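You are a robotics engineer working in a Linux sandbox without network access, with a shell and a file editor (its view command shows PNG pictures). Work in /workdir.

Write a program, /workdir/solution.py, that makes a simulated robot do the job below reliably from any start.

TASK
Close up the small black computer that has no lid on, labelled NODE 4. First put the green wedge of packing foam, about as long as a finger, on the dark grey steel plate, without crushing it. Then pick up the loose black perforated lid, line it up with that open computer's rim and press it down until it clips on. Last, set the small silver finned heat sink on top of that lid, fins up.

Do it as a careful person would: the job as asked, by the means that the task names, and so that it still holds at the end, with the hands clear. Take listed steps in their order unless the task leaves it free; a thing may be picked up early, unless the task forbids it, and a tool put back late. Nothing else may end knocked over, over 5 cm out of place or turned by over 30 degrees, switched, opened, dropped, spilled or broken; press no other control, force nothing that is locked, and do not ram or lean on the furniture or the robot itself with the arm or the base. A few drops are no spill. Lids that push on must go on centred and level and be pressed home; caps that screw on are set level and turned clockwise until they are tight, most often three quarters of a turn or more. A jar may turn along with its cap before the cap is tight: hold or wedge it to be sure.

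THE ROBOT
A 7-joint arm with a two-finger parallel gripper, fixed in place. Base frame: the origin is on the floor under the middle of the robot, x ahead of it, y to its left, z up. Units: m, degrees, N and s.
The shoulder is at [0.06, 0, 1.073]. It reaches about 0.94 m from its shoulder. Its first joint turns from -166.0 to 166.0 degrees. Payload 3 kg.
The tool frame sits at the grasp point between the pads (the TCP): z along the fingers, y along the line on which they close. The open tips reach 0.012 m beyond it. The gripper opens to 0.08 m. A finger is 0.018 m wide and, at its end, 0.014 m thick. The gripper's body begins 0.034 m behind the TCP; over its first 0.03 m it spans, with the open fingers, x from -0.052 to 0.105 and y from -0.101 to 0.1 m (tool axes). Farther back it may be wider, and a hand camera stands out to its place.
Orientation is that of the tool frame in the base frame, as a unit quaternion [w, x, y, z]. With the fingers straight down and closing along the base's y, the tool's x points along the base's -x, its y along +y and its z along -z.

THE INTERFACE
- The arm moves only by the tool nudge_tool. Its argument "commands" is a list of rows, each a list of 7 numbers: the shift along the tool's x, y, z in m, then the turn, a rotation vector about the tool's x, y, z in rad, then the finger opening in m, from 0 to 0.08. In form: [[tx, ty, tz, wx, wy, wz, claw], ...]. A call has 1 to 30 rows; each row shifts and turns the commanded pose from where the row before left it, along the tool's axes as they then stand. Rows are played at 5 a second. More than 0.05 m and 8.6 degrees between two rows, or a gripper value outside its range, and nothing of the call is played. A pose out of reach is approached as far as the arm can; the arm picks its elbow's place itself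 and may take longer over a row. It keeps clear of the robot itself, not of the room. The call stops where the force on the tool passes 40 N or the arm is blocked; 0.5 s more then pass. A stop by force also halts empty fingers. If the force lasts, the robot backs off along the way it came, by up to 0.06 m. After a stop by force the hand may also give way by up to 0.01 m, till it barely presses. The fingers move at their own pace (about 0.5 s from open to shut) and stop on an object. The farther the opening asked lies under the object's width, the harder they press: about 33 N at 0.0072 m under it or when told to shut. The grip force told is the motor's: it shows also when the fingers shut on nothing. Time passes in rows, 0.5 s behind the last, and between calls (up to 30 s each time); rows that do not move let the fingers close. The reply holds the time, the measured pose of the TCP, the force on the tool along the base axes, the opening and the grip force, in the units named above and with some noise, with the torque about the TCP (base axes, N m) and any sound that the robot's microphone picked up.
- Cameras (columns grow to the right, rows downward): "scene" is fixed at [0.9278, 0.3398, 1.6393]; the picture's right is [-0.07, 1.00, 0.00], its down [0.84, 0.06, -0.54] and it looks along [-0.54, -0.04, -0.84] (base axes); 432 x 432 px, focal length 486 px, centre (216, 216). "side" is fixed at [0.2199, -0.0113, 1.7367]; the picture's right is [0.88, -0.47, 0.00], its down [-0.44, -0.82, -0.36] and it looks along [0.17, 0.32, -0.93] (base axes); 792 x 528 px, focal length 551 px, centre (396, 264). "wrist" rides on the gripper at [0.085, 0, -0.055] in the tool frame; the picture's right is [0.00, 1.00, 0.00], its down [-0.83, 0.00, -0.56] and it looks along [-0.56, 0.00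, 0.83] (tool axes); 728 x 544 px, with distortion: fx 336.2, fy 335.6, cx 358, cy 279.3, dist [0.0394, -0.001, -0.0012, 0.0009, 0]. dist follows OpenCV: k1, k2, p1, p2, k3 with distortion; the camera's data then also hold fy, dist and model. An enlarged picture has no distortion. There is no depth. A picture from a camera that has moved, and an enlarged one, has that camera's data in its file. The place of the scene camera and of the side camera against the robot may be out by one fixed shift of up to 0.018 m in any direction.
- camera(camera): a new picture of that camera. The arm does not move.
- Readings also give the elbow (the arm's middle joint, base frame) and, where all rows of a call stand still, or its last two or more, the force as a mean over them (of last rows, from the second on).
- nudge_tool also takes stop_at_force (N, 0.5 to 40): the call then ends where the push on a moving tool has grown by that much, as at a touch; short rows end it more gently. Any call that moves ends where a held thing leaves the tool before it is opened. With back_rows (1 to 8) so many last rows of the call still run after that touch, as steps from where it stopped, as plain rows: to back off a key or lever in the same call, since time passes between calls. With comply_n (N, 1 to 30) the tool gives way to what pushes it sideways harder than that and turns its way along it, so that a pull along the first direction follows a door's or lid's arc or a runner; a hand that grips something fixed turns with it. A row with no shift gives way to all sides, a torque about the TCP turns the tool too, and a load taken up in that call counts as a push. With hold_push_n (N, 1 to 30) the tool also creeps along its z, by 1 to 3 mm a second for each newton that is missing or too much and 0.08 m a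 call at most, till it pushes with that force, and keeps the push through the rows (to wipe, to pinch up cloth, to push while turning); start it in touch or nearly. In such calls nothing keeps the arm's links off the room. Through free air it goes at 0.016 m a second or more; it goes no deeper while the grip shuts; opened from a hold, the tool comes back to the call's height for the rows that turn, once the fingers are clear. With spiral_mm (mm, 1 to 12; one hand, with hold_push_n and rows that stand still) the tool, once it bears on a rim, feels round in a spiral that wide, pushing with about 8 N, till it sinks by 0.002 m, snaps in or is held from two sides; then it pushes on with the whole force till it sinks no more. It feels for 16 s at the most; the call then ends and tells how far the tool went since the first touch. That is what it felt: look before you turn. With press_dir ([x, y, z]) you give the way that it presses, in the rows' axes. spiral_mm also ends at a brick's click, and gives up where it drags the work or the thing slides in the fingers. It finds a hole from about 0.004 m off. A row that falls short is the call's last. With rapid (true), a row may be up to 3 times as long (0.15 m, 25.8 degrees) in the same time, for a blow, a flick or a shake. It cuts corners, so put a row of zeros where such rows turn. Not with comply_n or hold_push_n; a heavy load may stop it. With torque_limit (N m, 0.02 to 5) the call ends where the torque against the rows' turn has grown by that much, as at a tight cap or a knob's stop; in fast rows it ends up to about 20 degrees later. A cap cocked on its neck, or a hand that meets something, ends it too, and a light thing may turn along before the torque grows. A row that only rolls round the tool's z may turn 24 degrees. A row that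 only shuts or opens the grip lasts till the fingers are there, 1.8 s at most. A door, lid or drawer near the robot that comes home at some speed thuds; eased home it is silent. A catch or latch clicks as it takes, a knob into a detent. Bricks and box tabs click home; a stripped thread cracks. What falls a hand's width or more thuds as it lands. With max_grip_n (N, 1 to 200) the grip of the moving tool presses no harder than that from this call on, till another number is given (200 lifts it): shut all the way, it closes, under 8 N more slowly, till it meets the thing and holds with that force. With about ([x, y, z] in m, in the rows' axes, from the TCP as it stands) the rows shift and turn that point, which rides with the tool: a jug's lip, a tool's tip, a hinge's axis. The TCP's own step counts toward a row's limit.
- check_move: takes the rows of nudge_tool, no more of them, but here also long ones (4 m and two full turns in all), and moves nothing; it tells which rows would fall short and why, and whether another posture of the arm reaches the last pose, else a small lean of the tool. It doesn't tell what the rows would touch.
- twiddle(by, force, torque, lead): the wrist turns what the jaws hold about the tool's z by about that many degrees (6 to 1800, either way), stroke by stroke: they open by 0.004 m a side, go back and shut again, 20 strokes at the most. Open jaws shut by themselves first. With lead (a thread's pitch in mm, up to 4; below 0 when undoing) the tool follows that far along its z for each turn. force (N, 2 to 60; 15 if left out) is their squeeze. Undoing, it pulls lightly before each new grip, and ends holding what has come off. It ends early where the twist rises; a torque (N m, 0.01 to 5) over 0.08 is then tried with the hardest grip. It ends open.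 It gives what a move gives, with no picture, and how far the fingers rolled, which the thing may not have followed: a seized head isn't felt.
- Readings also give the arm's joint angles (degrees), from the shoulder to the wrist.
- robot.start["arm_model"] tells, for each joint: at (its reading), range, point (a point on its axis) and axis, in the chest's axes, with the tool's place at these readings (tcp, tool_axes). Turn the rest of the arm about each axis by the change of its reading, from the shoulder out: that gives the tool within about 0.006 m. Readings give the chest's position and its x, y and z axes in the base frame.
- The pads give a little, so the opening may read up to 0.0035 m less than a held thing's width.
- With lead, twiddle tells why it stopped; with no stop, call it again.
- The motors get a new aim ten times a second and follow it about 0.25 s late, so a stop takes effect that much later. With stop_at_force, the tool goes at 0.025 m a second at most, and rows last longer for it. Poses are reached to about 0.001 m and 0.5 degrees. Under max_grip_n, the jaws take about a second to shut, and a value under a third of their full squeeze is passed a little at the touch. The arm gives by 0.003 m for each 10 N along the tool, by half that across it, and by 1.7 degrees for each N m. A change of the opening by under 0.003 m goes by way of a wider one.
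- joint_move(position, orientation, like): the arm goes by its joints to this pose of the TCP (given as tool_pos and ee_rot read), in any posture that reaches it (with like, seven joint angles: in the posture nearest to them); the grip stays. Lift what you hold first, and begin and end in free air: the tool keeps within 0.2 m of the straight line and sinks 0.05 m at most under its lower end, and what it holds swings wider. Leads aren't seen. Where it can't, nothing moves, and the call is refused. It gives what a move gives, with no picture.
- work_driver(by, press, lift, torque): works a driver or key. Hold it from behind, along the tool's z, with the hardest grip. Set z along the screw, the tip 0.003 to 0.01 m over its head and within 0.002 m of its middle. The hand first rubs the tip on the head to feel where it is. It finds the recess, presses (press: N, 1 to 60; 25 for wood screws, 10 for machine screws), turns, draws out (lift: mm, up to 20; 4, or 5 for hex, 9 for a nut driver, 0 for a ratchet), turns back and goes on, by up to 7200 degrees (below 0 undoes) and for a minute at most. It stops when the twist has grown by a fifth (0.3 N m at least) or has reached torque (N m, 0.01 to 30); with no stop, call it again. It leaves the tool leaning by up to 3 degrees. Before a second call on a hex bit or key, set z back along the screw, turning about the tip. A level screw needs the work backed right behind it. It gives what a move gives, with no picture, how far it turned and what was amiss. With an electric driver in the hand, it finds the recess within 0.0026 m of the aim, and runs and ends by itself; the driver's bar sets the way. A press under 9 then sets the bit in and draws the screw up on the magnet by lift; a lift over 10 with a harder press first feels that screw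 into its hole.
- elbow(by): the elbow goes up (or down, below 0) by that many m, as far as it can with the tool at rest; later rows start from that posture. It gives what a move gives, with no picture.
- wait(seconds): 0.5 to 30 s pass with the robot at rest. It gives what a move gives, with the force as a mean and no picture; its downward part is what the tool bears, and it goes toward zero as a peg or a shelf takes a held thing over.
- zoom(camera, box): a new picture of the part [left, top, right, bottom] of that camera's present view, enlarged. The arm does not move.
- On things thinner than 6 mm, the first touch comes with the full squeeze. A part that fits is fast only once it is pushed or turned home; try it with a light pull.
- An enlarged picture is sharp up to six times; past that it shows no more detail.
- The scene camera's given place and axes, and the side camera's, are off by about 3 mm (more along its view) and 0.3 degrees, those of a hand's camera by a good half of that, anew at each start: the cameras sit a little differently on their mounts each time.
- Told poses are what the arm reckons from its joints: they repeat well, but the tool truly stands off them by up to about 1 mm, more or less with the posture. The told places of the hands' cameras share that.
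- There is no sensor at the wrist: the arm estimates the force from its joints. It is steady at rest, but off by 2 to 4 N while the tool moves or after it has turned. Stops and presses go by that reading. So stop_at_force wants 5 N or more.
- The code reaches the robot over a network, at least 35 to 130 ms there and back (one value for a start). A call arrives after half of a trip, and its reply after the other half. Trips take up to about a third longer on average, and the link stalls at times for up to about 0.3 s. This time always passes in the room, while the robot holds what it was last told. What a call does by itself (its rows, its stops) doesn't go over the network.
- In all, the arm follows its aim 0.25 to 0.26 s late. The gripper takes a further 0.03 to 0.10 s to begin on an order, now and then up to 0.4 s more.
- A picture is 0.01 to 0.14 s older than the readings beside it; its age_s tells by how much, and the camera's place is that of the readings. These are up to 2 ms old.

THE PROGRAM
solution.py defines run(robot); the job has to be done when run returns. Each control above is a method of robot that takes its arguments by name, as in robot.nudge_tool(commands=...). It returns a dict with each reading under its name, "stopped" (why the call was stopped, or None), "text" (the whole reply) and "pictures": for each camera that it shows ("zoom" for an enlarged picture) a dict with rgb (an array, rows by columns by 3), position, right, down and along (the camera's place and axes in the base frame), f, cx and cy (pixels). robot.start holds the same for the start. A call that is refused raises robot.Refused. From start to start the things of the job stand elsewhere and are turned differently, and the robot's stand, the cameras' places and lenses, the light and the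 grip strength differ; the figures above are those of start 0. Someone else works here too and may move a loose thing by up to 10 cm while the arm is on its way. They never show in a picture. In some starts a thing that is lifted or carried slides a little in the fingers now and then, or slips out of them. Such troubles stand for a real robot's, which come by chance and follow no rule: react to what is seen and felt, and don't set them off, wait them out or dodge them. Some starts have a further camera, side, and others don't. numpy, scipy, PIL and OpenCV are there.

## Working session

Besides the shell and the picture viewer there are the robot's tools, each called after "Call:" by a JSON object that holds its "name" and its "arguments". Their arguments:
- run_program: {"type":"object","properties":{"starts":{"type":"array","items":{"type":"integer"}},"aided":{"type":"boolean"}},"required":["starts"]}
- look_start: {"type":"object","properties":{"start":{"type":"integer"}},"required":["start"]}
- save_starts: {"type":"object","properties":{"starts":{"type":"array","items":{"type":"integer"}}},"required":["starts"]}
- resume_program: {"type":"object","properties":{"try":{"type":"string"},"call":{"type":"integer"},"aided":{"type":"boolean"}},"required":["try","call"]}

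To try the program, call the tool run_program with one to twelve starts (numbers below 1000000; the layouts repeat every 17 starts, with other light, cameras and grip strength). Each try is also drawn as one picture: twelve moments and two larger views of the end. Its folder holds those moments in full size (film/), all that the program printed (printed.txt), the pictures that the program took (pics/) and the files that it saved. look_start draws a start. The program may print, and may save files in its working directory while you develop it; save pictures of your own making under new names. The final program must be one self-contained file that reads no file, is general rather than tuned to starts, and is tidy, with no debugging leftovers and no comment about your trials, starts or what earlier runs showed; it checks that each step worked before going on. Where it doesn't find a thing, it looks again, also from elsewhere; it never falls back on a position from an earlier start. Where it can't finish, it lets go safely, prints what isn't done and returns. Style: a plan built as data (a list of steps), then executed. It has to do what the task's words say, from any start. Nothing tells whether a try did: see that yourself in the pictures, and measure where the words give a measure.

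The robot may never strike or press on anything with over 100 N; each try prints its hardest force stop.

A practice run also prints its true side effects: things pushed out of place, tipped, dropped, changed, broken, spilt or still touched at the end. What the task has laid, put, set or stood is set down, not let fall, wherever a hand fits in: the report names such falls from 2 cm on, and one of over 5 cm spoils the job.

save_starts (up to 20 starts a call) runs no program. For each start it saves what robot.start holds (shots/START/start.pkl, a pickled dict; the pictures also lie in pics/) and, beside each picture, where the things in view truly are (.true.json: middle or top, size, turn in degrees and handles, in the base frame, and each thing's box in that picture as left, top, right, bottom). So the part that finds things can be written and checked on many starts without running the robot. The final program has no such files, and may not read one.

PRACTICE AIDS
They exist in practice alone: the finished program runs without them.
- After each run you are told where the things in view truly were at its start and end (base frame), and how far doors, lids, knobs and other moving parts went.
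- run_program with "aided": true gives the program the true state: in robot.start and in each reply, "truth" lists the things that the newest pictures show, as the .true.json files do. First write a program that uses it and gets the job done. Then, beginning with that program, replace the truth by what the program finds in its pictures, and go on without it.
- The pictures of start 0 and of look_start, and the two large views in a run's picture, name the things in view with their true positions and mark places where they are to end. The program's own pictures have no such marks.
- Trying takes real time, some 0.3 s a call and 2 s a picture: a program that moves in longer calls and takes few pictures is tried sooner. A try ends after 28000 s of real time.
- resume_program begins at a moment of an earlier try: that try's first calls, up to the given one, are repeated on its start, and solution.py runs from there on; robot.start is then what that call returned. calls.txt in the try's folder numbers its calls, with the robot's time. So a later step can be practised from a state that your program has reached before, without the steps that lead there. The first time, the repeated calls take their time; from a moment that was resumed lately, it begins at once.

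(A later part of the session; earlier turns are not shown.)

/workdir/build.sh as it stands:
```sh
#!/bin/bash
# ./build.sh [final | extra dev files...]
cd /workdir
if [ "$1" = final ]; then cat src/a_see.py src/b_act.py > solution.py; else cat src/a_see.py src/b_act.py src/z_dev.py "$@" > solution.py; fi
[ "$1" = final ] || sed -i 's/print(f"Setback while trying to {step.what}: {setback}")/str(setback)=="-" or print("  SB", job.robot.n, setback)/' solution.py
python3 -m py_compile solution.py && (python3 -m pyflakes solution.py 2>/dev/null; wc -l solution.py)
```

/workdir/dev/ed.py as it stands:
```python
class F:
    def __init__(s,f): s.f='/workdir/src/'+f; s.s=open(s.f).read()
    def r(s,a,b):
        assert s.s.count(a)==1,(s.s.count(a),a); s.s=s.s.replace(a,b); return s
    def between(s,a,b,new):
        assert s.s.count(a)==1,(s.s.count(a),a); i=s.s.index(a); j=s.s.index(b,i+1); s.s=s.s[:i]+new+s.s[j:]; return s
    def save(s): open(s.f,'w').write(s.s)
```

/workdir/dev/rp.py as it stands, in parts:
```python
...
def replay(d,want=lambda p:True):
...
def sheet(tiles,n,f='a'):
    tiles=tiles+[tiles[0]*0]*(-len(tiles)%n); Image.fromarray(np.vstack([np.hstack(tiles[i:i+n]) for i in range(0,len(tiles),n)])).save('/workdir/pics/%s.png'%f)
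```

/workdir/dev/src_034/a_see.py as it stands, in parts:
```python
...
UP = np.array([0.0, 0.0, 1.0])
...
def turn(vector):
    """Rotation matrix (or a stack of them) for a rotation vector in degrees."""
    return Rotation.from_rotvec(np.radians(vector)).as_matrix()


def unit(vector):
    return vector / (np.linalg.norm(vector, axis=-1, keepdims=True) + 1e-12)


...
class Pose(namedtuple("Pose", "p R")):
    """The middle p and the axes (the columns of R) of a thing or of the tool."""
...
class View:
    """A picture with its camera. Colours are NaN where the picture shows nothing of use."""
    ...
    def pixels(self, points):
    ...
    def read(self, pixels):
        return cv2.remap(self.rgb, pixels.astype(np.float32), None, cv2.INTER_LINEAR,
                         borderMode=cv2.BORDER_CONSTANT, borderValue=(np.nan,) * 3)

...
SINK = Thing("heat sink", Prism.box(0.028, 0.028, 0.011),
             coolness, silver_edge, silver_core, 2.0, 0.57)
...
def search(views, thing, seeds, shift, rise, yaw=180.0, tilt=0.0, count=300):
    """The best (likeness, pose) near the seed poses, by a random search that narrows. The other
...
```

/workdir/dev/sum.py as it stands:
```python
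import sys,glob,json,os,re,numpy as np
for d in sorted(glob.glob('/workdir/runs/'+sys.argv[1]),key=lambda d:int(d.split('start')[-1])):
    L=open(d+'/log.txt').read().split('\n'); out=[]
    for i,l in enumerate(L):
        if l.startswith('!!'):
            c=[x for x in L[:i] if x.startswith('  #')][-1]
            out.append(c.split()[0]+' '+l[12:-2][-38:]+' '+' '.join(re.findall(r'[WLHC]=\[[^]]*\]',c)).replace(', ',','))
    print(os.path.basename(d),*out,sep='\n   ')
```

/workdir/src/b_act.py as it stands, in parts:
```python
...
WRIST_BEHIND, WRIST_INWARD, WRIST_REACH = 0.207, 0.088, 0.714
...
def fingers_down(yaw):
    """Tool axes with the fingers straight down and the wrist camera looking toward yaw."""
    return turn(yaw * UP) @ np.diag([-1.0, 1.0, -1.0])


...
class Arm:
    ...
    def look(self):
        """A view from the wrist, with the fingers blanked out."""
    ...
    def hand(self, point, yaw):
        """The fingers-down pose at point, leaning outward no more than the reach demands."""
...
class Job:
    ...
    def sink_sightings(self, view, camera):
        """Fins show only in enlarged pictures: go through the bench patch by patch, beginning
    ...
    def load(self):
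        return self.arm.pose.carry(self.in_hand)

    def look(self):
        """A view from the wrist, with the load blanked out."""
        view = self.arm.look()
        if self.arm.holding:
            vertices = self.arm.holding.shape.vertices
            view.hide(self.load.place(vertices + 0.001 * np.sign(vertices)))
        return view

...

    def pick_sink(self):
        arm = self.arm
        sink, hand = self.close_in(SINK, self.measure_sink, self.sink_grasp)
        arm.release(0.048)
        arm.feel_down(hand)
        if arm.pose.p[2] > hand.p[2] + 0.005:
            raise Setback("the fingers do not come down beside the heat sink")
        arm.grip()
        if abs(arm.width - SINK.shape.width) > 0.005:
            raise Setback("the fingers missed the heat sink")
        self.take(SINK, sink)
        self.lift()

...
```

Call:
{"name": "run_program", "arguments": {"starts": [201,202,203,204,205,206,207,208,209,210,211,212], "aided": true}}

```text
start 201: the program ran to its end; ended at 161 s after 146 calls; force stops 0; side effects: none; picture: runs/043_start201/film.png
truly, at the start (base frame, m): foam wedge middle [0.696, 0.34, 0.835], turned -91.0 degrees; steel plate middle [0.49, 0.022, 0.782], turned -90.0 degrees; studded computer middle [0.71, 0.333, 0.817], turned 87.0 degrees; heat sink middle [0.426, 0.208, 0.785], turned 4.0 degrees; black computer lid middle [0.43, 0.3, 0.782], turned -90.0 degrees; router power plug middle [0.672, 0.41, 0.813], turned -92.0 degrees; mini router middle [0.711, 0.427, 0.817], turned -92.0 degrees
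truly, at the end (base frame, m): foam wedge middle [0.497, 0.023, 0.794], turned -124.0 degrees; steel plate middle [0.49, 0.022, 0.782], turned -90.0 degrees; studded computer middle [0.712, 0.333, 0.817], turned 87.0 degrees; heat sink middle [0.712, 0.335, 0.838], turned -3.0 degrees; black computer lid middle [0.712, 0.333, 0.831], turned -93.0 degrees; router power plug middle [0.673, 0.41, 0.813], turned -92.0 degrees; mini router middle [0.712, 0.427, 0.817], turned -92.0 degrees; adapter lead plug middle [0.753, 0.297, 0.813], turned 87.0 degrees
truly, parts that move: node 4 power button slides from 0 (shut) to 1 (open) mm: -0 at the start, -0 to -0 on the way, -0 at the end; node 2 cooling fan turns from 0 (shut) to 360 (open) degrees: -0 at the start, -0 to -0 on the way, -0 at the end; router reset button slides from 0 (shut) to 1 (open) mm: -0 at the start, -0 to -0 on the way, -0 at the end; node 3 power button slides from 0 (shut) to 1 (open) mm: -0 at the start, -0 to -0 on the way, -0 at the end; power strip switch turns from -11 (shut) to 11 (open) degrees: -11 at the start, -11 to -11 on the way, -11 at the end
Done: the wedge is on the plate, the lid is clipped on and the heat sink stands on it.
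clock 157.8 calls 144 bench 0.7805 lens [ 0.5303 -2.9476 -1.2625]

start 202: the program ran to its end; ended at 154 s after 137 calls; force stops 0; side effects: none; picture: runs/043_start202/film.png
truly, at the start (base frame, m): foam wedge middle [0.696, 0.34, 0.835], turned -91.0 degrees; steel plate middle [0.466, -0.007, 0.782], turned -159.0 degrees; studded computer middle [0.71, 0.333, 0.817], turned 87.0 degrees; heat sink middle [0.578, 0.379, 0.785], turned -94.0 degrees; black computer lid middle [0.43, 0.3, 0.782], turned -90.0 degrees; torn card scrap middle [0.758, 0.096, 0.783], its own corners [[0.752, 0.134, 0.783], [0.721, 0.09, 0.791], [0.769, 0.061, 0.786], [0.798, 0.104, 0.784]], 100% lying open; node 4 power button middle [0.689, 0.286, 0.82], slid to -0.0 (shut 0.0, open 0.001)
truly, at the end (base frame, m): foam wedge middle [0.473, -0.009, 0.794], turned 169.0 degrees; steel plate middle [0.466, -0.007, 0.782], turned -159.0 degrees; studded computer middle [0.71, 0.332, 0.817], turned 87.0 degrees; heat sink middle [0.71, 0.329, 0.838], turned -1.0 degrees; black computer lid middle [0.71, 0.332, 0.831], turned -91.0 degrees; router power plug middle [0.673, 0.41, 0.813], turned -92.0 degrees; mini router middle [0.712, 0.427, 0.817], turned -92.0 degrees
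truly, parts that move: node 4 power button slides from 0 (shut) to 1 (open) mm: -0 at the start, -0 to -0 on the way, -0 at the end; router reset button slides from 0 (shut) to 1 (open) mm: -0 at the start, -0 to -0 on the way, -0 at the end; node 2 cooling fan turns from 0 (shut) to 360 (open) degrees: -0 at the start, -0 to -0 on the way, -0 at the end; node 3 power button slides from 0 (shut) to 1 (open) mm: -0 at the start, -0 to -0 on the way, -0 at the end
Done: the wedge is on the plate, the lid is clipped on and the heat sink stands on it.
clock 151.1 calls 135 bench 0.7799 lens [-0.0276  1.7886  0.6159]

start 203: the program ran to its end; ended at 137 s after 101 calls; force stops 0; side effects: none; picture: runs/043_start203/film.png
truly, at the start (base frame, m): foam wedge middle [0.535, 0.591, 0.835], turned -46.0 degrees; steel plate middle [0.542, 0.123, 0.782], turned 42.0 degrees; studded computer middle [0.55, 0.596, 0.817], turned 132.0 degrees; heat sink middle [0.173, 0.393, 0.785], turned -114.0 degrees; black computer lid middle [0.375, 0.375, 0.782], turned -45.0 degrees; router power plug middle [0.468, 0.624, 0.813], turned -47.0 degrees; router reset button middle [0.51, 0.647, 0.819], slid to -0.0 (shut 0.0, open 0.001); adapter lead plug middle [0.604, 0.599, 0.813], turned 132.0 degrees; mini router middle [0.484, 0.663, 0.817], turned -47.0 degrees
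truly, at the end (base frame, m): foam wedge middle [0.549, 0.12, 0.794], turned -168.0 degrees; steel plate middle [0.542, 0.123, 0.782], turned 42.0 degrees; studded computer middle [0.551, 0.597, 0.817], turned 132.0 degrees; heat sink middle [0.557, 0.604, 0.838], turned -138.0 degrees; black computer lid middle [0.551, 0.597, 0.831], turned -48.0 degrees; router power plug middle [0.469, 0.624, 0.813], turned -47.0 degrees; mini router middle [0.484, 0.664, 0.817], turned -47.0 degrees
truly, parts that move: router reset button slides from 0 (shut) to 1 (open) mm: -0 at the start, -0 to -0 on the way, -0 at the end; node 2 cooling fan turns from 0 (shut) to 360 (open) degrees: -0 at the start, -0 to -0 on the way, -0 at the end; node 4 power button slides from 0 (shut) to 1 (open) mm: -0 at the start, -0 to -0 on the way, -0 at the end; node 3 power button slides from 0 (shut) to 1 (open) mm: -0 at the start, -0 to -0 on the way, -0 at the end
Done: the wedge is on the plate, the lid is clipped on and the heat sink stands on it.
clock 134.2 calls 99 bench 0.7825 lens [ 0.353   1.4384 -1.6169]

start 204: the program ran to its end; ended at 123 s after 89 calls; force stops 0; side effects: none; picture: runs/043_start204/film.png
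truly, at the start (base frame, m): foam wedge middle [0.696, 0.34, 0.835], turned -91.0 degrees; steel plate middle [0.358, 0.086, 0.782], turned 50.0 degrees; studded computer middle [0.71, 0.333, 0.817], turned 87.0 degrees; heat sink middle [0.399, 0.565, 0.785], turned -3.0 degrees; black computer lid middle [0.43, 0.3, 0.782], turned -90.0 degrees; node 4 power button middle [0.689, 0.286, 0.82], slid to -0.0 (shut 0.0, open 0.001); torn card scrap middle [0.758, 0.096, 0.783], its own corners [[0.752, 0.134, 0.783], [0.721, 0.09, 0.791], [0.769, 0.061, 0.786], [0.798, 0.104, 0.784]], 100% lying open
truly, at the end (base frame, m): foam wedge middle [0.368, 0.085, 0.794], turned -162.0 degrees; steel plate middle [0.358, 0.086, 0.782], turned 50.0 degrees; studded computer middle [0.712, 0.333, 0.817], turned 87.0 degrees; heat sink middle [0.713, 0.333, 0.838], turned -3.0 degrees; black computer lid middle [0.712, 0.333, 0.831], turned -93.0 degrees; router power plug middle [0.673, 0.41, 0.813], turned -92.0 degrees; mini router middle [0.712, 0.427, 0.817], turned -92.0 degrees; adapter lead plug middle [0.753, 0.296, 0.813], turned 87.0 degrees
truly, parts that move: node 4 power button slides from 0 (shut) to 1 (open) mm: -0 at the start, -0 to -0 on the way, -0 at the end; node 3 power button slides from 0 (shut) to 1 (open) mm: -0 at the start, -0 to -0 on the way, -0 at the end; node 2 cooling fan turns from 0 (shut) to 360 (open) degrees: -0 at the start, -0 to -0 on the way, -0 at the end; router reset button slides from 0 (shut) to 1 (open) mm: -0 at the start, -0 to -0 on the way, -0 at the end
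Done: the wedge is on the plate, the lid is clipped on and the heat sink stands on it.
clock 119.9 calls 87 bench 0.7794 lens [ 0.3949  0.2102 -0.3294]

start 205: the program ran to its end; ended at 153 s after 93 calls; force stops 0; side effects: none; picture: runs/043_start205/film.png
truly, at the start (base frame, m): foam wedge middle [0.696, 0.34, 0.835], turned -91.0 degrees; steel plate middle [0.384, 0.023, 0.782], turned -177.0 degrees; studded computer middle [0.71, 0.333, 0.817], turned 87.0 degrees; heat sink middle [0.543, 0.328, 0.785], turned 105.0 degrees; black computer lid middle [0.43, 0.3, 0.782], turned -90.0 degrees; router power plug middle [0.672, 0.41, 0.813], turned -92.0 degrees
truly, at the end (base frame, m): foam wedge middle [0.392, 0.016, 0.794], turned 151.0 degrees; steel plate middle [0.384, 0.023, 0.782], turned -177.0 degrees; studded computer middle [0.711, 0.334, 0.817], turned 87.0 degrees; heat sink middle [0.711, 0.336, 0.838], turned -2.0 degrees; black computer lid middle [0.711, 0.334, 0.831], turned 87.0 degrees; router power plug middle [0.673, 0.41, 0.813], turned -92.0 degrees; foam crumb middle [0.588, 0.152, 0.781], turned -139.0 degrees; mini router middle [0.712, 0.427, 0.817], turned -92.0 degrees; adapter lead plug middle [0.752, 0.297, 0.813], turned 87.0 degrees; black computer lid middle [0.721, 0.515, 0.831], turned 88.0 degrees; studded computer middle [0.721, 0.515, 0.817], turned 88.0 degrees; adapter lead plug middle [0.789, 0.387, 0.813], turned -92.0 degrees; clear computer lid middle [0.831, 0.363, 0.828], turned -92.0 degrees; node 2 cooling fan middle [0.832, 0.371, 0.823], turned to -0.0 degrees (shut 0.0, open 360.0); fan-cooled computer middle [0.831, 0.353, 0.817], turned -92.0 degrees; foam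 board middle [0.802, 0.435, 0.792], turned -90.0 degrees
truly, parts that move: node 4 power button slides from 0 (shut) to 1 (open) mm: -0 at the start, -0 to -0 on the way, -0 at the end; node 3 power button slides from 0 (shut) to 1 (open) mm: -0 at the start, -0 to -0 on the way, -0 at the end; node 2 cooling fan turns from 0 (shut) to 360 (open) degrees: -0 at the start, -0 to -0 on the way, -0 at the end; router reset button slides from 0 (shut) to 1 (open) mm: -0 at the start, -0 to -0 on the way, -0 at the end; node 2 power button slides from 0 (shut) to 1 (open) mm: -0 at the start, -0 to -0 on the way, -0 at the end
Done: the wedge is on the plate, the lid is clipped on and the heat sink stands on it.
clock 150.5 calls 91 bench 0.7798 lens [-1.203  -1.2387  1.6826]

start 206: the program ran to its end; ended at 197 s after 136 calls; force stops 0; side effects: none; picture: runs/043_start206/film.png
truly, at the start (base frame, m): foam wedge middle [0.746, 0.34, 0.835], turned -91.0 degrees; steel plate middle [0.359, -0.049, 0.782], turned -48.0 degrees; studded computer middle [0.76, 0.333, 0.817], turned 87.0 degrees; heat sink middle [0.5, 0.204, 0.785], turned 157.0 degrees; black computer lid middle [0.48, 0.3, 0.782], turned -90.0 degrees
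truly, at the end (base frame, m): foam wedge middle [0.357, -0.055, 0.794], turned 100.0 degrees; steel plate middle [0.359, -0.049, 0.782], turned -48.0 degrees; studded computer middle [0.759, 0.332, 0.817], turned 87.0 degrees; heat sink middle [0.76, 0.329, 0.838], turned 179.0 degrees; black computer lid middle [0.759, 0.332, 0.831], turned -91.0 degrees; router power plug middle [0.723, 0.41, 0.813], turned -92.0 degrees
truly, parts that move: node 2 cooling fan turns from 0 (shut) to 360 (open) degrees: -0 at the start, -0 to -0 on the way, -0 at the end; router reset button slides from 0 (shut) to 1 (open) mm: -0 at the start, -0 to -0 on the way, -0 at the end; node 4 power button slides from 0 (shut) to 1 (open) mm: -0 at the start, -0 to -0 on the way, -0 at the end; node 3 power button slides from 0 (shut) to 1 (open) mm: -0 at the start, -0 to -0 on the way, -0 at the end
  SB 48 the fingers lost their hold on the lid
  SB 62 the fingers missed the lid
  SB 76 the fingers lost their hold on the lid
Done: the wedge is on the plate, the lid is clipped on and the heat sink stands on it.
clock 193.9 calls 134 bench 0.7806 lens [ 3.6475 -0.3917 -5.6337]

start 207: the program ran to its end; ended at 167 s after 140 calls; force stops 0; side effects: none; picture: runs/043_start207/film.png
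truly, at the start (base frame, m): foam wedge middle [0.746, 0.34, 0.835], turned -91.0 degrees; steel plate middle [0.668, -0.116, 0.782], turned -106.0 degrees; studded computer middle [0.76, 0.333, 0.817], turned 87.0 degrees; heat sink middle [0.544, 0.454, 0.785], turned -164.0 degrees; black computer lid middle [0.48, 0.3, 0.782], turned -90.0 degrees
truly, at the end (base frame, m): foam wedge middle [0.678, -0.116, 0.794], turned -138.0 degrees; steel plate middle [0.668, -0.116, 0.782], turned -106.0 degrees; studded computer middle [0.762, 0.333, 0.817], turned 88.0 degrees; heat sink middle [0.762, 0.333, 0.838], turned 178.0 degrees; black computer lid middle [0.762, 0.333, 0.831], turned -93.0 degrees; router power plug middle [0.723, 0.41, 0.813], turned -92.0 degrees
truly, parts that move: node 4 power button slides from 0 (shut) to 1 (open) mm: -0 at the start, -0 to -0 on the way, -0 at the end; node 2 cooling fan turns from 0 (shut) to 360 (open) degrees: -0 at the start, -0 to -0 on the way, -0 at the end; router reset button slides from 0 (shut) to 1 (open) mm: -0 at the start, -0 to -0 on the way, -0 at the end; node 3 power button slides from 0 (shut) to 1 (open) mm: -0 at the start, -0 to -0 on the way, -0 at the end
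  SB 24 the fingers lost their hold on the foam wedge
Done: the wedge is on the plate, the lid is clipped on and the heat sink stands on it.
clock 164.4 calls 138 bench 0.7794 lens [ 2.3064  0.7631 -0.7422]

start 208: the program ran to its end; ended at 183 s after 168 calls; force stops 0; side effects: none; picture: runs/043_start208/film.png
truly, at the start (base frame, m): foam wedge middle [0.534, 0.591, 0.835], turned -46.0 degrees; steel plate middle [0.684, 0.171, 0.782], turned -30.0 degrees; studded computer middle [0.549, 0.596, 0.817], turned 132.0 degrees; heat sink middle [0.254, 0.702, 0.785], turned 111.0 degrees; black computer lid middle [0.375, 0.375, 0.782], turned -45.0 degrees
truly, at the end (base frame, m): foam wedge middle [0.686, 0.179, 0.794], turned -64.0 degrees; steel plate middle [0.684, 0.171, 0.782], turned -30.0 degrees; studded computer middle [0.55, 0.597, 0.817], turned 132.0 degrees; heat sink middle [0.552, 0.596, 0.838], turned -138.0 degrees; black computer lid middle [0.55, 0.598, 0.83], turned -48.0 degrees; router power plug middle [0.469, 0.624, 0.813], turned -47.0 degrees; mini router middle [0.484, 0.664, 0.817], turned -47.0 degrees
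truly, parts that move: node 2 cooling fan turns from 0 (shut) to 360 (open) degrees: -0 at the start, -0 to -0 on the way, -0 at the end; node 4 power button slides from 0 (shut) to 1 (open) mm: -0 at the start, -0 to -0 on the way, -0 at the end; router reset button slides from 0 (shut) to 1 (open) mm: -0 at the start, -0 to -0 on the way, -0 at the end; node 3 power button slides from 0 (shut) to 1 (open) mm: -0 at the start, -0 to -0 on the way, -0 at the end
Done: the wedge is on the plate, the lid is clipped on and the heat sink stands on it.
clock 180.7 calls 166 bench 0.7810 lens [ 0.4023 -0.1151 -1.6535]

start 209: the program ran to its end; ended at 138 s after 113 calls; force stops 0; side effects: none; picture: runs/043_start209/film.png
truly, at the start (base frame, m): foam wedge middle [0.796, 0.14, 0.835], turned -91.0 degrees; steel plate middle [0.528, -0.33, 0.782], turned 46.0 degrees; studded computer middle [0.81, 0.133, 0.817], turned 87.0 degrees; heat sink middle [0.436, 0.379, 0.785], turned -73.0 degrees; black computer lid middle [0.53, 0.1, 0.782], turned -90.0 degrees; router power plug middle [0.772, 0.209, 0.813], turned -92.0 degrees
truly, at the end (base frame, m): foam wedge middle [0.537, -0.33, 0.794], turned -165.0 degrees; steel plate middle [0.528, -0.33, 0.782], turned 46.0 degrees; studded computer middle [0.813, 0.133, 0.817], turned 87.0 degrees; heat sink middle [0.812, 0.132, 0.838], turned -3.0 degrees; black computer lid middle [0.811, 0.133, 0.83], turned -93.0 degrees; router power plug middle [0.773, 0.209, 0.813], turned -92.0 degrees; mini router middle [0.811, 0.227, 0.817], turned -92.0 degrees
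truly, parts that move: node 4 power button slides from 0 (shut) to 1 (open) mm: -0 at the start, -0 to -0 on the way, -0 at the end; node 3 power button slides from 0 (shut) to 1 (open) mm: -0 at the start, -0 to -0 on the way, -0 at the end; node 2 cooling fan turns from 0 (shut) to 360 (open) degrees: -0 at the start, -0 to -0 on the way, -0 at the end; router reset button slides from 0 (shut) to 1 (open) mm: -0 at the start, -0 to -0 on the way, -0 at the end; power strip switch turns from -11 (shut) to 11 (open) degrees: -11 at the start, -11 to -11 on the way, -11 at the end
Done: the wedge is on the plate, the lid is clipped on and the heat sink stands on it.
clock 135.2 calls 111 bench 0.7810 lens [-1.5214 -2.0111  0.6497]

start 210: the program ran to its end; ended at 158 s after 109 calls; force stops 0; side effects: none; picture: runs/043_start210/film.png
truly, at the start (base frame, m): foam wedge middle [0.696, 0.34, 0.835], turned -91.0 degrees; steel plate middle [0.335, 0.125, 0.782], turned 120.0 degrees; studded computer middle [0.71, 0.333, 0.817], turned 87.0 degrees; heat sink middle [0.584, 0.537, 0.785], turned -51.0 degrees; black computer lid middle [0.43, 0.3, 0.782], turned -90.0 degrees; router power plug middle [0.672, 0.41, 0.813], turned -92.0 degrees; mini router middle [0.711, 0.427, 0.817], turned -92.0 degrees; black computer lid middle [0.72, 0.515, 0.831], turned 88.0 degrees; studded computer middle [0.72, 0.515, 0.817], turned 88.0 degrees; adapter lead plug middle [0.751, 0.296, 0.813], turned 87.0 degrees; adapter lead plug middle [0.762, 0.479, 0.813], turned 88.0 degrees; thin foam sliver middle [0.569, 0.685, 0.781], turned -90.0 degrees; adapter lead plug middle [0.788, 0.386, 0.813], turned -92.0 degrees; foam board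 middle [0.801, 0.434, 0.792], turned -90.0 degrees
truly, at the end (base frame, m): foam wedge middle [0.337, 0.131, 0.794], turned -92.0 degrees; steel plate middle [0.335, 0.125, 0.782], turned 120.0 degrees; studded computer middle [0.712, 0.334, 0.817], turned 87.0 degrees; heat sink middle [0.713, 0.333, 0.838], turned -2.0 degrees; black computer lid middle [0.712, 0.334, 0.831], turned -93.0 degrees; router power plug middle [0.673, 0.41, 0.813], turned -92.0 degrees; mini router middle [0.711, 0.427, 0.817], turned -92.0 degrees; adapter lead plug middle [0.753, 0.297, 0.813], turned 87.0 degrees; node 3 power button middle [0.7, 0.468, 0.82], slid to -0.0 (shut 0.0, open 0.001)
truly, parts that move: node 4 power button slides from 0 (shut) to 1 (open) mm: -0 at the start, -0 to -0 on the way, -0 at the end; node 3 power button slides from 0 (shut) to 1 (open) mm: -0 at the start, -0 to -0 on the way, -0 at the end; node 2 cooling fan turns from 0 (shut) to 360 (open) degrees: -0 at the start, -0 to -0 on the way, -0 at the end; router reset button slides from 0 (shut) to 1 (open) mm: -0 at the start, -0 to -0 on the way, -0 at the end; power strip switch turns from -11 (shut) to 11 (open) degrees: -11 at the start, -11 to -11 on the way, -11 at the end
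  SB 48 the fingers lost their hold on the lid
Done: the wedge is on the plate, the lid is clipped on and the heat sink stands on it.
clock 154.9 calls 107 bench 0.7790 lens [ 0.0596 -2.2834  1.5676]

start 211: the program ran to its end; ended at 190 s after 136 calls; force stops 0; side effects: none; picture: runs/043_start211/film.png
truly, at the start (base frame, m): foam wedge middle [0.21, 0.746, 0.835], turned -1.0 degrees; steel plate middle [0.532, 0.355, 0.782], turned 153.0 degrees; studded computer middle [0.217, 0.76, 0.817], turned 177.0 degrees; heat sink middle [0.177, 0.368, 0.785], turned -17.0 degrees; black computer lid middle [0.25, 0.48, 0.782], turned 0.0 degrees; router power plug middle [0.14, 0.722, 0.813], turned -2.0 degrees; mini router middle [0.123, 0.761, 0.817], turned -2.0 degrees; black computer lid middle [0.035, 0.77, 0.831], turned 178.0 degrees; studded computer middle [0.035, 0.77, 0.817], turned 178.0 degrees; adapter lead plug middle [0.071, 0.812, 0.813], turned 178.0 degrees; adapter lead plug middle [0.164, 0.838, 0.813], turned -2.0 degrees; adapter lead plug middle [0.254, 0.801, 0.813], turned 177.0 degrees; router power lead middle [-0.122, 0.735, 0.796]; small video plug middle [-0.02, 0.842, 0.813], turned -3.0 degrees; foam board middle [0.116, 0.851, 0.792], turned 0.0 degrees; short lead power plug middle [-0.034, 0.845, 0.813], turned -3.0 degrees
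truly, at the end (base frame, m): foam wedge middle [0.548, 0.355, 0.794], turned -58.0 degrees; steel plate middle [0.532, 0.355, 0.782], turned 153.0 degrees; studded computer middle [0.219, 0.762, 0.817], turned 178.0 degrees; heat sink middle [0.22, 0.762, 0.838], turned 87.0 degrees; black computer lid middle [0.218, 0.761, 0.83], turned -3.0 degrees; router power plug middle [0.141, 0.723, 0.813], turned -2.0 degrees; mini router middle [0.123, 0.761, 0.817], turned -2.0 degrees
truly, parts that move: node 3 power button slides from 0 (shut) to 1 (open) mm: -0 at the start, -0 to -0 on the way, -0 at the end; node 2 cooling fan turns from 0 (shut) to 360 (open) degrees: -0 at the start, -0 to -0 on the way, -0 at the end; node 4 power button slides from 0 (shut) to 1 (open) mm: -0 at the start, -0 to -0 on the way, -0 at the end; router reset button slides from 0 (shut) to 1 (open) mm: -0 at the start, -0 to -0 on the way, -0 at the end
Done: the wedge is on the plate, the lid is clipped on and the heat sink stands on it.
clock 188.3 calls 134 bench 0.7820 lens [ 0.1646 -0.6478 -3.4334]

start 212: the program ran to its end; ended at 200 s after 196 calls; force stops 0; side effects: none; picture: runs/043_start212/film.png
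truly, at the start (base frame, m): foam wedge middle [0.39, -0.696, 0.835], turned 179.0 degrees; steel plate middle [0.151, -0.26, 0.782], turned -87.0 degrees; studded computer middle [0.383, -0.71, 0.817], turned -3.0 degrees; heat sink middle [0.289, -0.546, 0.785], turned -177.0 degrees; black computer lid middle [0.35, -0.43, 0.782], turned -180.0 degrees
truly, at the end (base frame, m): foam wedge middle [0.386, -0.528, 0.789], turned 61.0 degrees; steel plate middle [0.151, -0.26, 0.782], turned -87.0 degrees; studded computer middle [0.383, -0.71, 0.817], turned -3.0 degrees; heat sink middle [0.289, -0.546, 0.785], turned -177.0 degrees; black computer lid middle [0.35, -0.43, 0.782], turned -180.0 degrees; router power plug middle [0.46, -0.672, 0.813], turned 178.0 degrees
truly, parts that move: node 2 cooling fan turns from 0 (shut) to 360 (open) degrees: -0 at the start, -0 to -0 on the way, -0 at the end; node 4 power button slides from 0 (shut) to 1 (open) mm: -0 at the start, -0 to -0 on the way, -0 at the end; router reset button slides from 0 (shut) to 1 (open) mm: -0 at the start, -0 to -0 on the way, -0 at the end; node 3 power button slides from 0 (shut) to 1 (open) mm: -0 at the start, -0 to -0 on the way, -0 at the end
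  SB 32 the hand does not get where it has to
  SB 40 the hand does not get where it has to
  SB 48 the hand does not get where it has to
  SB 56 the hand does not get where it has to
  SB 64 the hand does not get where it has to
  SB 72 the hand does not get where it has to
  SB 80 the hand does not get where it has to
  SB 88 the hand does not get where it has to
  SB 96 the hand does not get where it has to
  SB 104 the hand does not get where it has to
  SB 112 the hand does not get where it has to
  SB 120 the hand does not get where it has to
  SB 128 the hand does not get where it has to
  SB 136 the hand does not get where it has to
  SB 144 the hand does not get where it has to
  SB 152 the hand does not get where it has to
  SB 160 the hand does not get where it has to
  SB 168 the hand does not get where it has to
  SB 176 the hand does not get where it has to
  SB 184 the hand does not get where it has to
Not done: put the foam wedge on the steel plate; clip the lid onto the open computer; see that the lid is on; set the heat sink on the lid, fins up; take the hand away.
clock 194.2 calls 194 bench 0.7804 lens [-0.863   0.6282 -1.5938]
```

```bash
cd /workdir && grep -E "^  #(2[2-9]|3[0-3]) |^==|^!!" runs/043_start212/log.txt | sed -n 4,20p | cut -c1-210; python3 dev/sum.py '043*' | head -20; for r in runs/043*; do echo $r $(grep -c zoom $r/log.txt) $(grep -o -w -E "snap|pop|thud" $r/log.txt | tr '\n' ' ') $(ls $r/pics/000*side.png 2>/dev/null | wc -l); done
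```

```text
== pick_wedge
  #22 30.3 nudge 13 {'stop_at_force': 6} [0.3831, -0.6958, 0.846] F [-0.1, 2.3, -0.3] w 0.042 0.1 q [-69, 56, 6, 65, -6, 59, -94]   
  #23 33.1 nudge 1 {'max_grip_n': 3} [0.3828, -0.6951, 0.8451] F [-1.2, 2.2, -0.1] w 0.0191 6.1 q [-69, 56, 6, 65, -6, 59, -93]    W=[0.391, -0.697, 0.836, 176.0, 15.0]
  #24 34.3 nudge 3  [0.3829, -0.6954, 0.8461] F [-1.7, 2.0, -0.3] w 0.0187 2.2 q [-69, 56, 6, 65, -6, 59, -93]    W=[0.391, -0.697, 0.837, 176.0, 15.0]
  #25 35.7 nudge 4  [0.3826, -0.6954, 0.8679] F [-1.8, 2.6, -0.4] w 0.0187 1.5 q [-69, 54, 6, 66, -6, 61, -93]    W=[0.391, -0.697, 0.859, 176.0, 15.0]
== lay_wedge
  #26 38.0 nudge 8  [0.3938, -0.5211, 0.829] F [-0.1, 1.1, -0.6] w 0.0187 2.1 q [-64, 32, 7, 112, -7, 37, -84]    W=[0.402, -0.523, 0.821, 176.0, 15.0]
  #27 42.6 nudge 18  [0.1506, -0.2725, 0.8479] F [1.5, 3.8, -2.6] w 0.0187 2.5 q [-27, -19, -60, 173, -46, 23, 45]    W=[0.144, -0.279, 0.84, 59.0, 15.0]
  #28 camera {'camera': 'wrist'}
  #29 43.9 nudge 3  [0.1499, -0.2652, 0.8323] F [2.7, 2.0, -1.6] w 0.0187 1.5 q [-20, -15, -68, 174, -50, 18, 48]   OOR W=[0.143, -0.272, 0.824, 59.0, 15.0]
  #30 44.7 nudge 2  [0.15, -0.2653, 0.8324] F [2.8, 2.1, -1.9] w 0.0187 2.2 q [-20, -15, -67, 174, -50, 18, 48]   OOR W=[0.143, -0.272, 0.825, 59.0, 15.0]
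  #31 45.5 nudge 2  [0.15, -0.2653, 0.8323] F [2.8, 2.0, -1.8] w 0.0187 2.9 q [-20, -15, -67, 174, -50, 18, 48]   OOR
  #32 46.4 nudge 2  [0.15, -0.2653, 0.8323] F [2.9, 2.0, -1.9] w 0.0187 2.5 q [-20, -15, -67, 174, -50, 18, 48]   OOR
!! Setback('the hand does not get where it has to')
== recover
  #33 47.2 nudge 1  [0.15, -0.2653, 0.8323] F [2.7, 1.9, -1.8] w 0.0187 2.3 q [-20, -15, -67, 174, -50, 18, 48]   
== lay_wedge
043_start201
043_start202
043_start203
043_start204
043_start205
043_start206
   #48 the fingers lost their hold on the lid L=[0.754,0.332,0.83,-93.0,0.0]
   #62 the fingers missed the lid L=[0.771,0.332,0.83,-100.0,0.0]
   #76 the fingers lost their hold on the lid L=[0.761,0.333,0.832,-92.0,0.0]
043_start207
   #24 gers lost their hold on the foam wedge W=[0.598,0.336,0.789,-90.0,0.0]
043_start208
043_start209
043_start210
   #48 the fingers lost their hold on the lid L=[0.477,0.323,0.782,-91.0,0.0]
043_start211
043_start212
   #32 the hand does not get where it has to 
   #40 the hand does not get where it has to 
   #48 the hand does not get where it has to 
runs/043_start201 51 snap 1
runs/043_start202 48 snap 1
runs/043_start203 14 snap 1
runs/043_start204 1 snap 1
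runs/043_start205 1 snap 1
runs/043_start206 1 snap 1
runs/043_start207 36 snap 1
runs/043_start208 73 snap 1
runs/043_start209 25 snap 1
runs/043_start210 2 snap 1
runs/043_start211 24 snap 1
runs/043_start212 0 1
```

View /workdir/runs/043_start212/film.png

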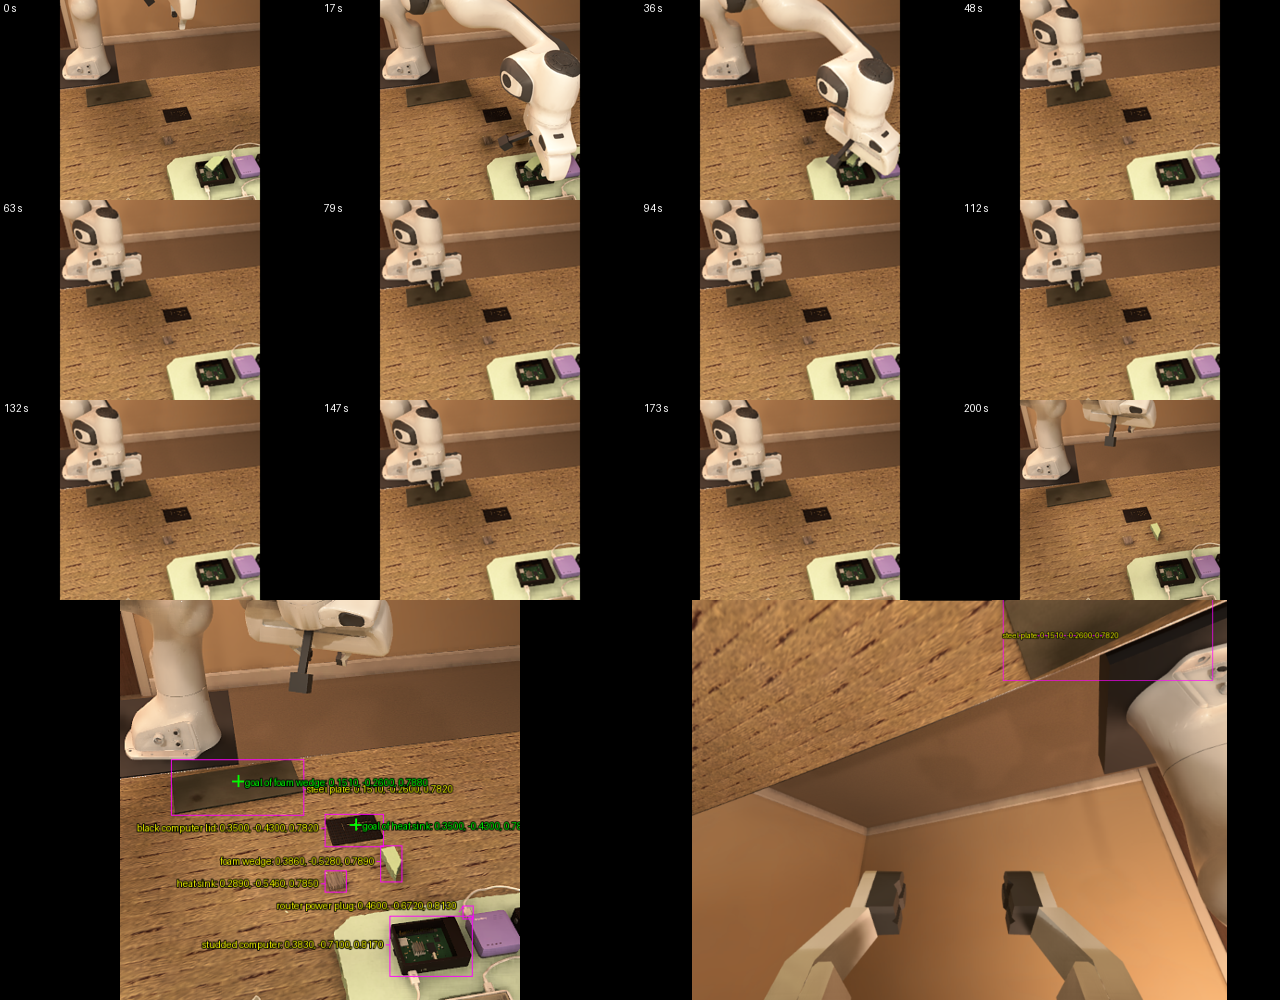

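```bash
cd /workdir && cat > /tmp/e.py <<'E'
from ed import F
f=F('b_act.py')
f.r('''WRIST_BEHIND, WRIST_INWARD, WRIST_REACH = 0.207, 0.088, 0.714
''','''WRIST_BEHIND, WRIST_INWARD = 0.207, 0.088      # where the wrist joint lies from the TCP
WRIST_SPAN = (0.235, 0.714)        # how near to the shoulder and how far from it the wrist can be
''')
f.between('''        """The fingers-down pose at point, leaning outward''','''    def strain''','''        """The fingers-down pose at point, leaning in or out no more than the reach demands."""
        outward = unit((point - self.shoulder) * (1, 1, 0))
        leans = np.arange(-24.0, 24.0, 0.5)
        swings = turn(np.outer(leans, np.cross(outward, UP)))
        wrists = point + swings @ (WRIST_BEHIND * UP - WRIST_INWARD * outward)
        spans = np.linalg.norm(wrists - self.shoulder, axis=1)
        beyond = np.abs(spans - np.clip(spans, *WRIST_SPAN))
        return Pose(point, swings[np.lexsort((np.abs(leans), beyond))[0]] @ fingers_down(yaw))

''')
f.save()
E
cd dev && python3 - < /tmp/e.py && cd .. && cat > dev/zs.py <<'E'
import re,glob,sys,numpy as np
for d in sorted(glob.glob('/workdir/runs/'+sys.argv[1])):
    L=open(d+'/log.txt').read().split('\n'); H=None; out=[]; n=0; cam=None; mx=0
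    for i,l in enumerate(L):
        m=re.search(r'H=(\[[^]]*\])',l)
        if m: H=np.array(eval(m.group(1)))
        m=re.search(r"camera \{'camera': '(scene|side)'",l)
        if m and 'zoom' in L[i+1]: out.append('|'+m.group(1)); n=0
        if l.startswith('spot_sink') and 'zoom' in L[i-1]:
            n+=1; v=[float(x) for x in re.findall(r'-?\d+\.\d*',l)[:3]]
            if H is not None and np.hypot(*(H[:2]-v[1:]))<0.03: out.append('%d:%.2f'%(n,v[0]))
            else: mx=max(mx,v[0])
    print(d[-8:],*out,'  false max %.2f'%mx)
E
python3 dev/zs.py '043*'
```

```text
start201 |scene |side |scene 3:0.85   false max 0.56
start202 |scene 2:0.55 |side   false max 0.54
start203 |scene 14:0.69   false max 0.38
start204 |scene 1:0.73   false max 0.00
start205 |scene 1:0.72   false max 0.00
start206 |scene 1:0.74   false max 0.00
start207 |scene |side 12:0.83   false max 0.50
start208 |scene 13:0.55 |side |scene 5:0.47 |side 1:0.70   false max 0.48
start209 |scene |side 1:0.80   false max 0.42
start210 |scene 1:0.50 2:0.71   false max 0.00
start211 |scene 1:0.67   false max 0.37
start212   false max 0.00
```

```bash
cd /workdir && cat > /tmp/l.py <<'E'
from rp import *
tiles=[]
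for s in (201,202,207,208,209,203):
    row=[];best_=None;first=None
    for p,v in replay(f'043_start{s}',lambda p:'pick_sink' in p['tag']):
        H=p['S']['H'][:3]
        if p['cam']=='scene' and first is None:
            first=1; im=load(p['file'])['rgb'].copy(); cv2.circle(im,tuple(v.pixels(H).astype(int)),20,(0,255,255),1); row.append(cv2.resize(im,(320,320)))
        elif p['cam']=='zoom':
            q=v.pixels(H); d=np.abs(q/np.array(v.rgb.shape[1::-1])-0.5).max()
            if best_ is None or d<best_[0]:
                im=load(p['file'])['rgb'].copy(); cv2.circle(im,tuple(q.astype(int)),70,(0,255,255),2); best_=(d,cv2.resize(im,(320,320),interpolation=cv2.INTER_AREA),p['n'],im.shape)
        else: break
    print(s,best_[0],best_[2:]); tiles+=row+[best_[1]]
sheet(tiles,4)
E
cd dev && python3 - < /tmp/l.py
```

```text
201 0.543332580071616 (89, (432, 432, 3))
202 0.02701516833001838 (68, (432, 432, 3))
207 0.050830895726075964 (89, (432, 432, 3))
208 0.045060735764872795 (78, (432, 432, 3))
209 0.19485787017917056 (80, (432, 432, 3))
203 0.09263031917705278 (79, (432, 432, 3))
```

View /workdir/pics/a.png

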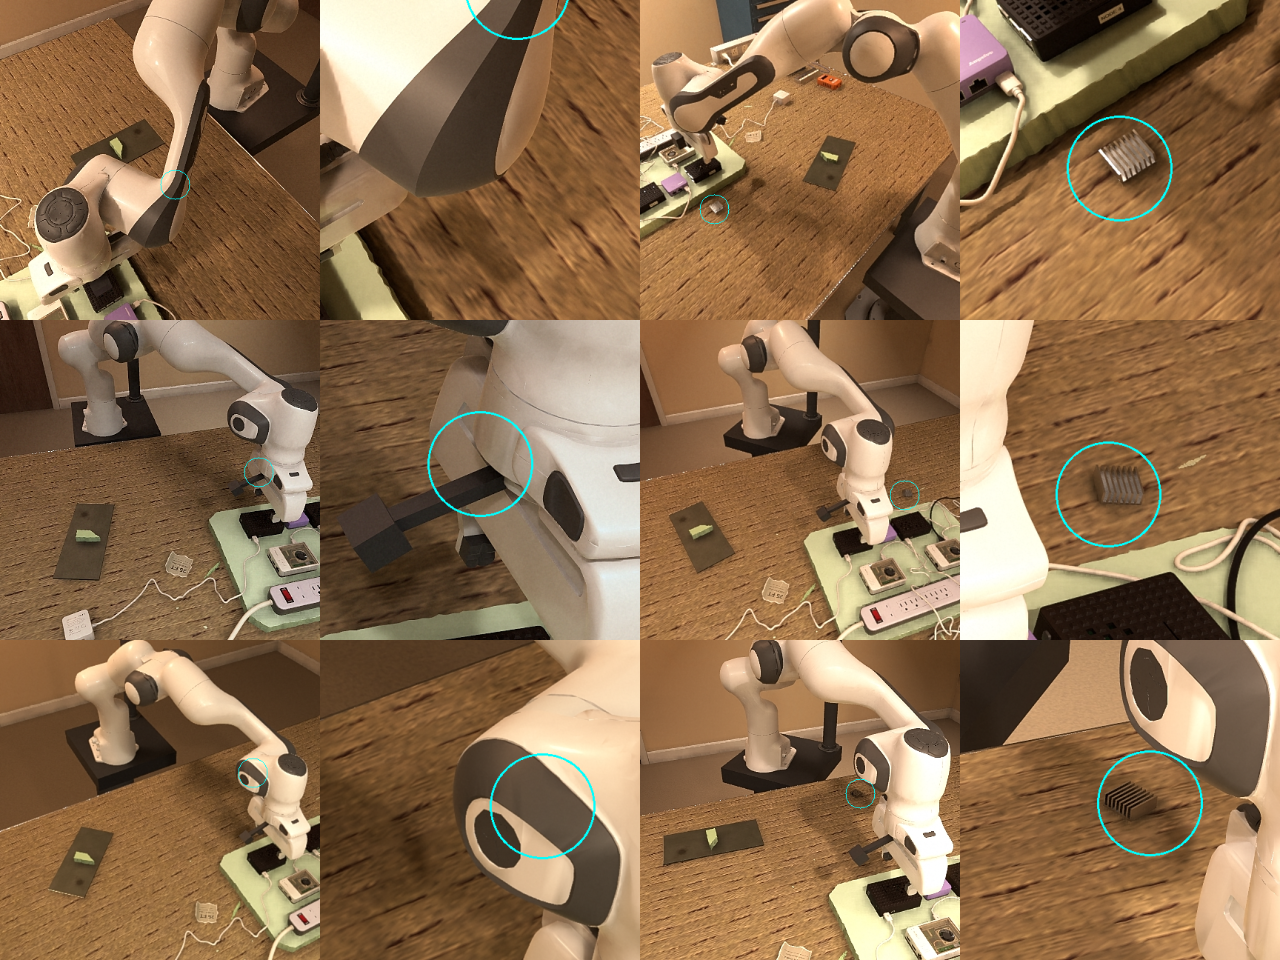

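```bash
cd /workdir
cat > /tmp/e.py <<'E'
from ed import F
f=F('b_act.py')
f.r('''        view = self.look() if camera == "wrist" else View(self.robot.camera(camera=camera)["pictures"][camera])
        if thing is SINK:
            found = self.sink_sightings(view, camera)
''','''        view = self.look() if camera == "wrist" else View(self.robot.camera(camera=camera)["pictures"][camera])
        enough = thing.enough
        if thing is SINK:
            found, enough = self.sink_sightings(view, camera), FAINT_FINS
''')
f.r('for score, pose in found[:2] if score > thing.enough]','for score, pose in found[:2] if score > enough]')
f.save()
F('a_see.py').r('''FIN_PITCH = 0.0038
''','''FIN_PITCH = 0.0038
FAINT_FINS = 0.5                   # the likeness to the heat sink that is worth a closer look
''').save()
E
cd dev && python3 - < /tmp/e.py && cd .. && ./build.sh
```

```text
1519 solution.py
```

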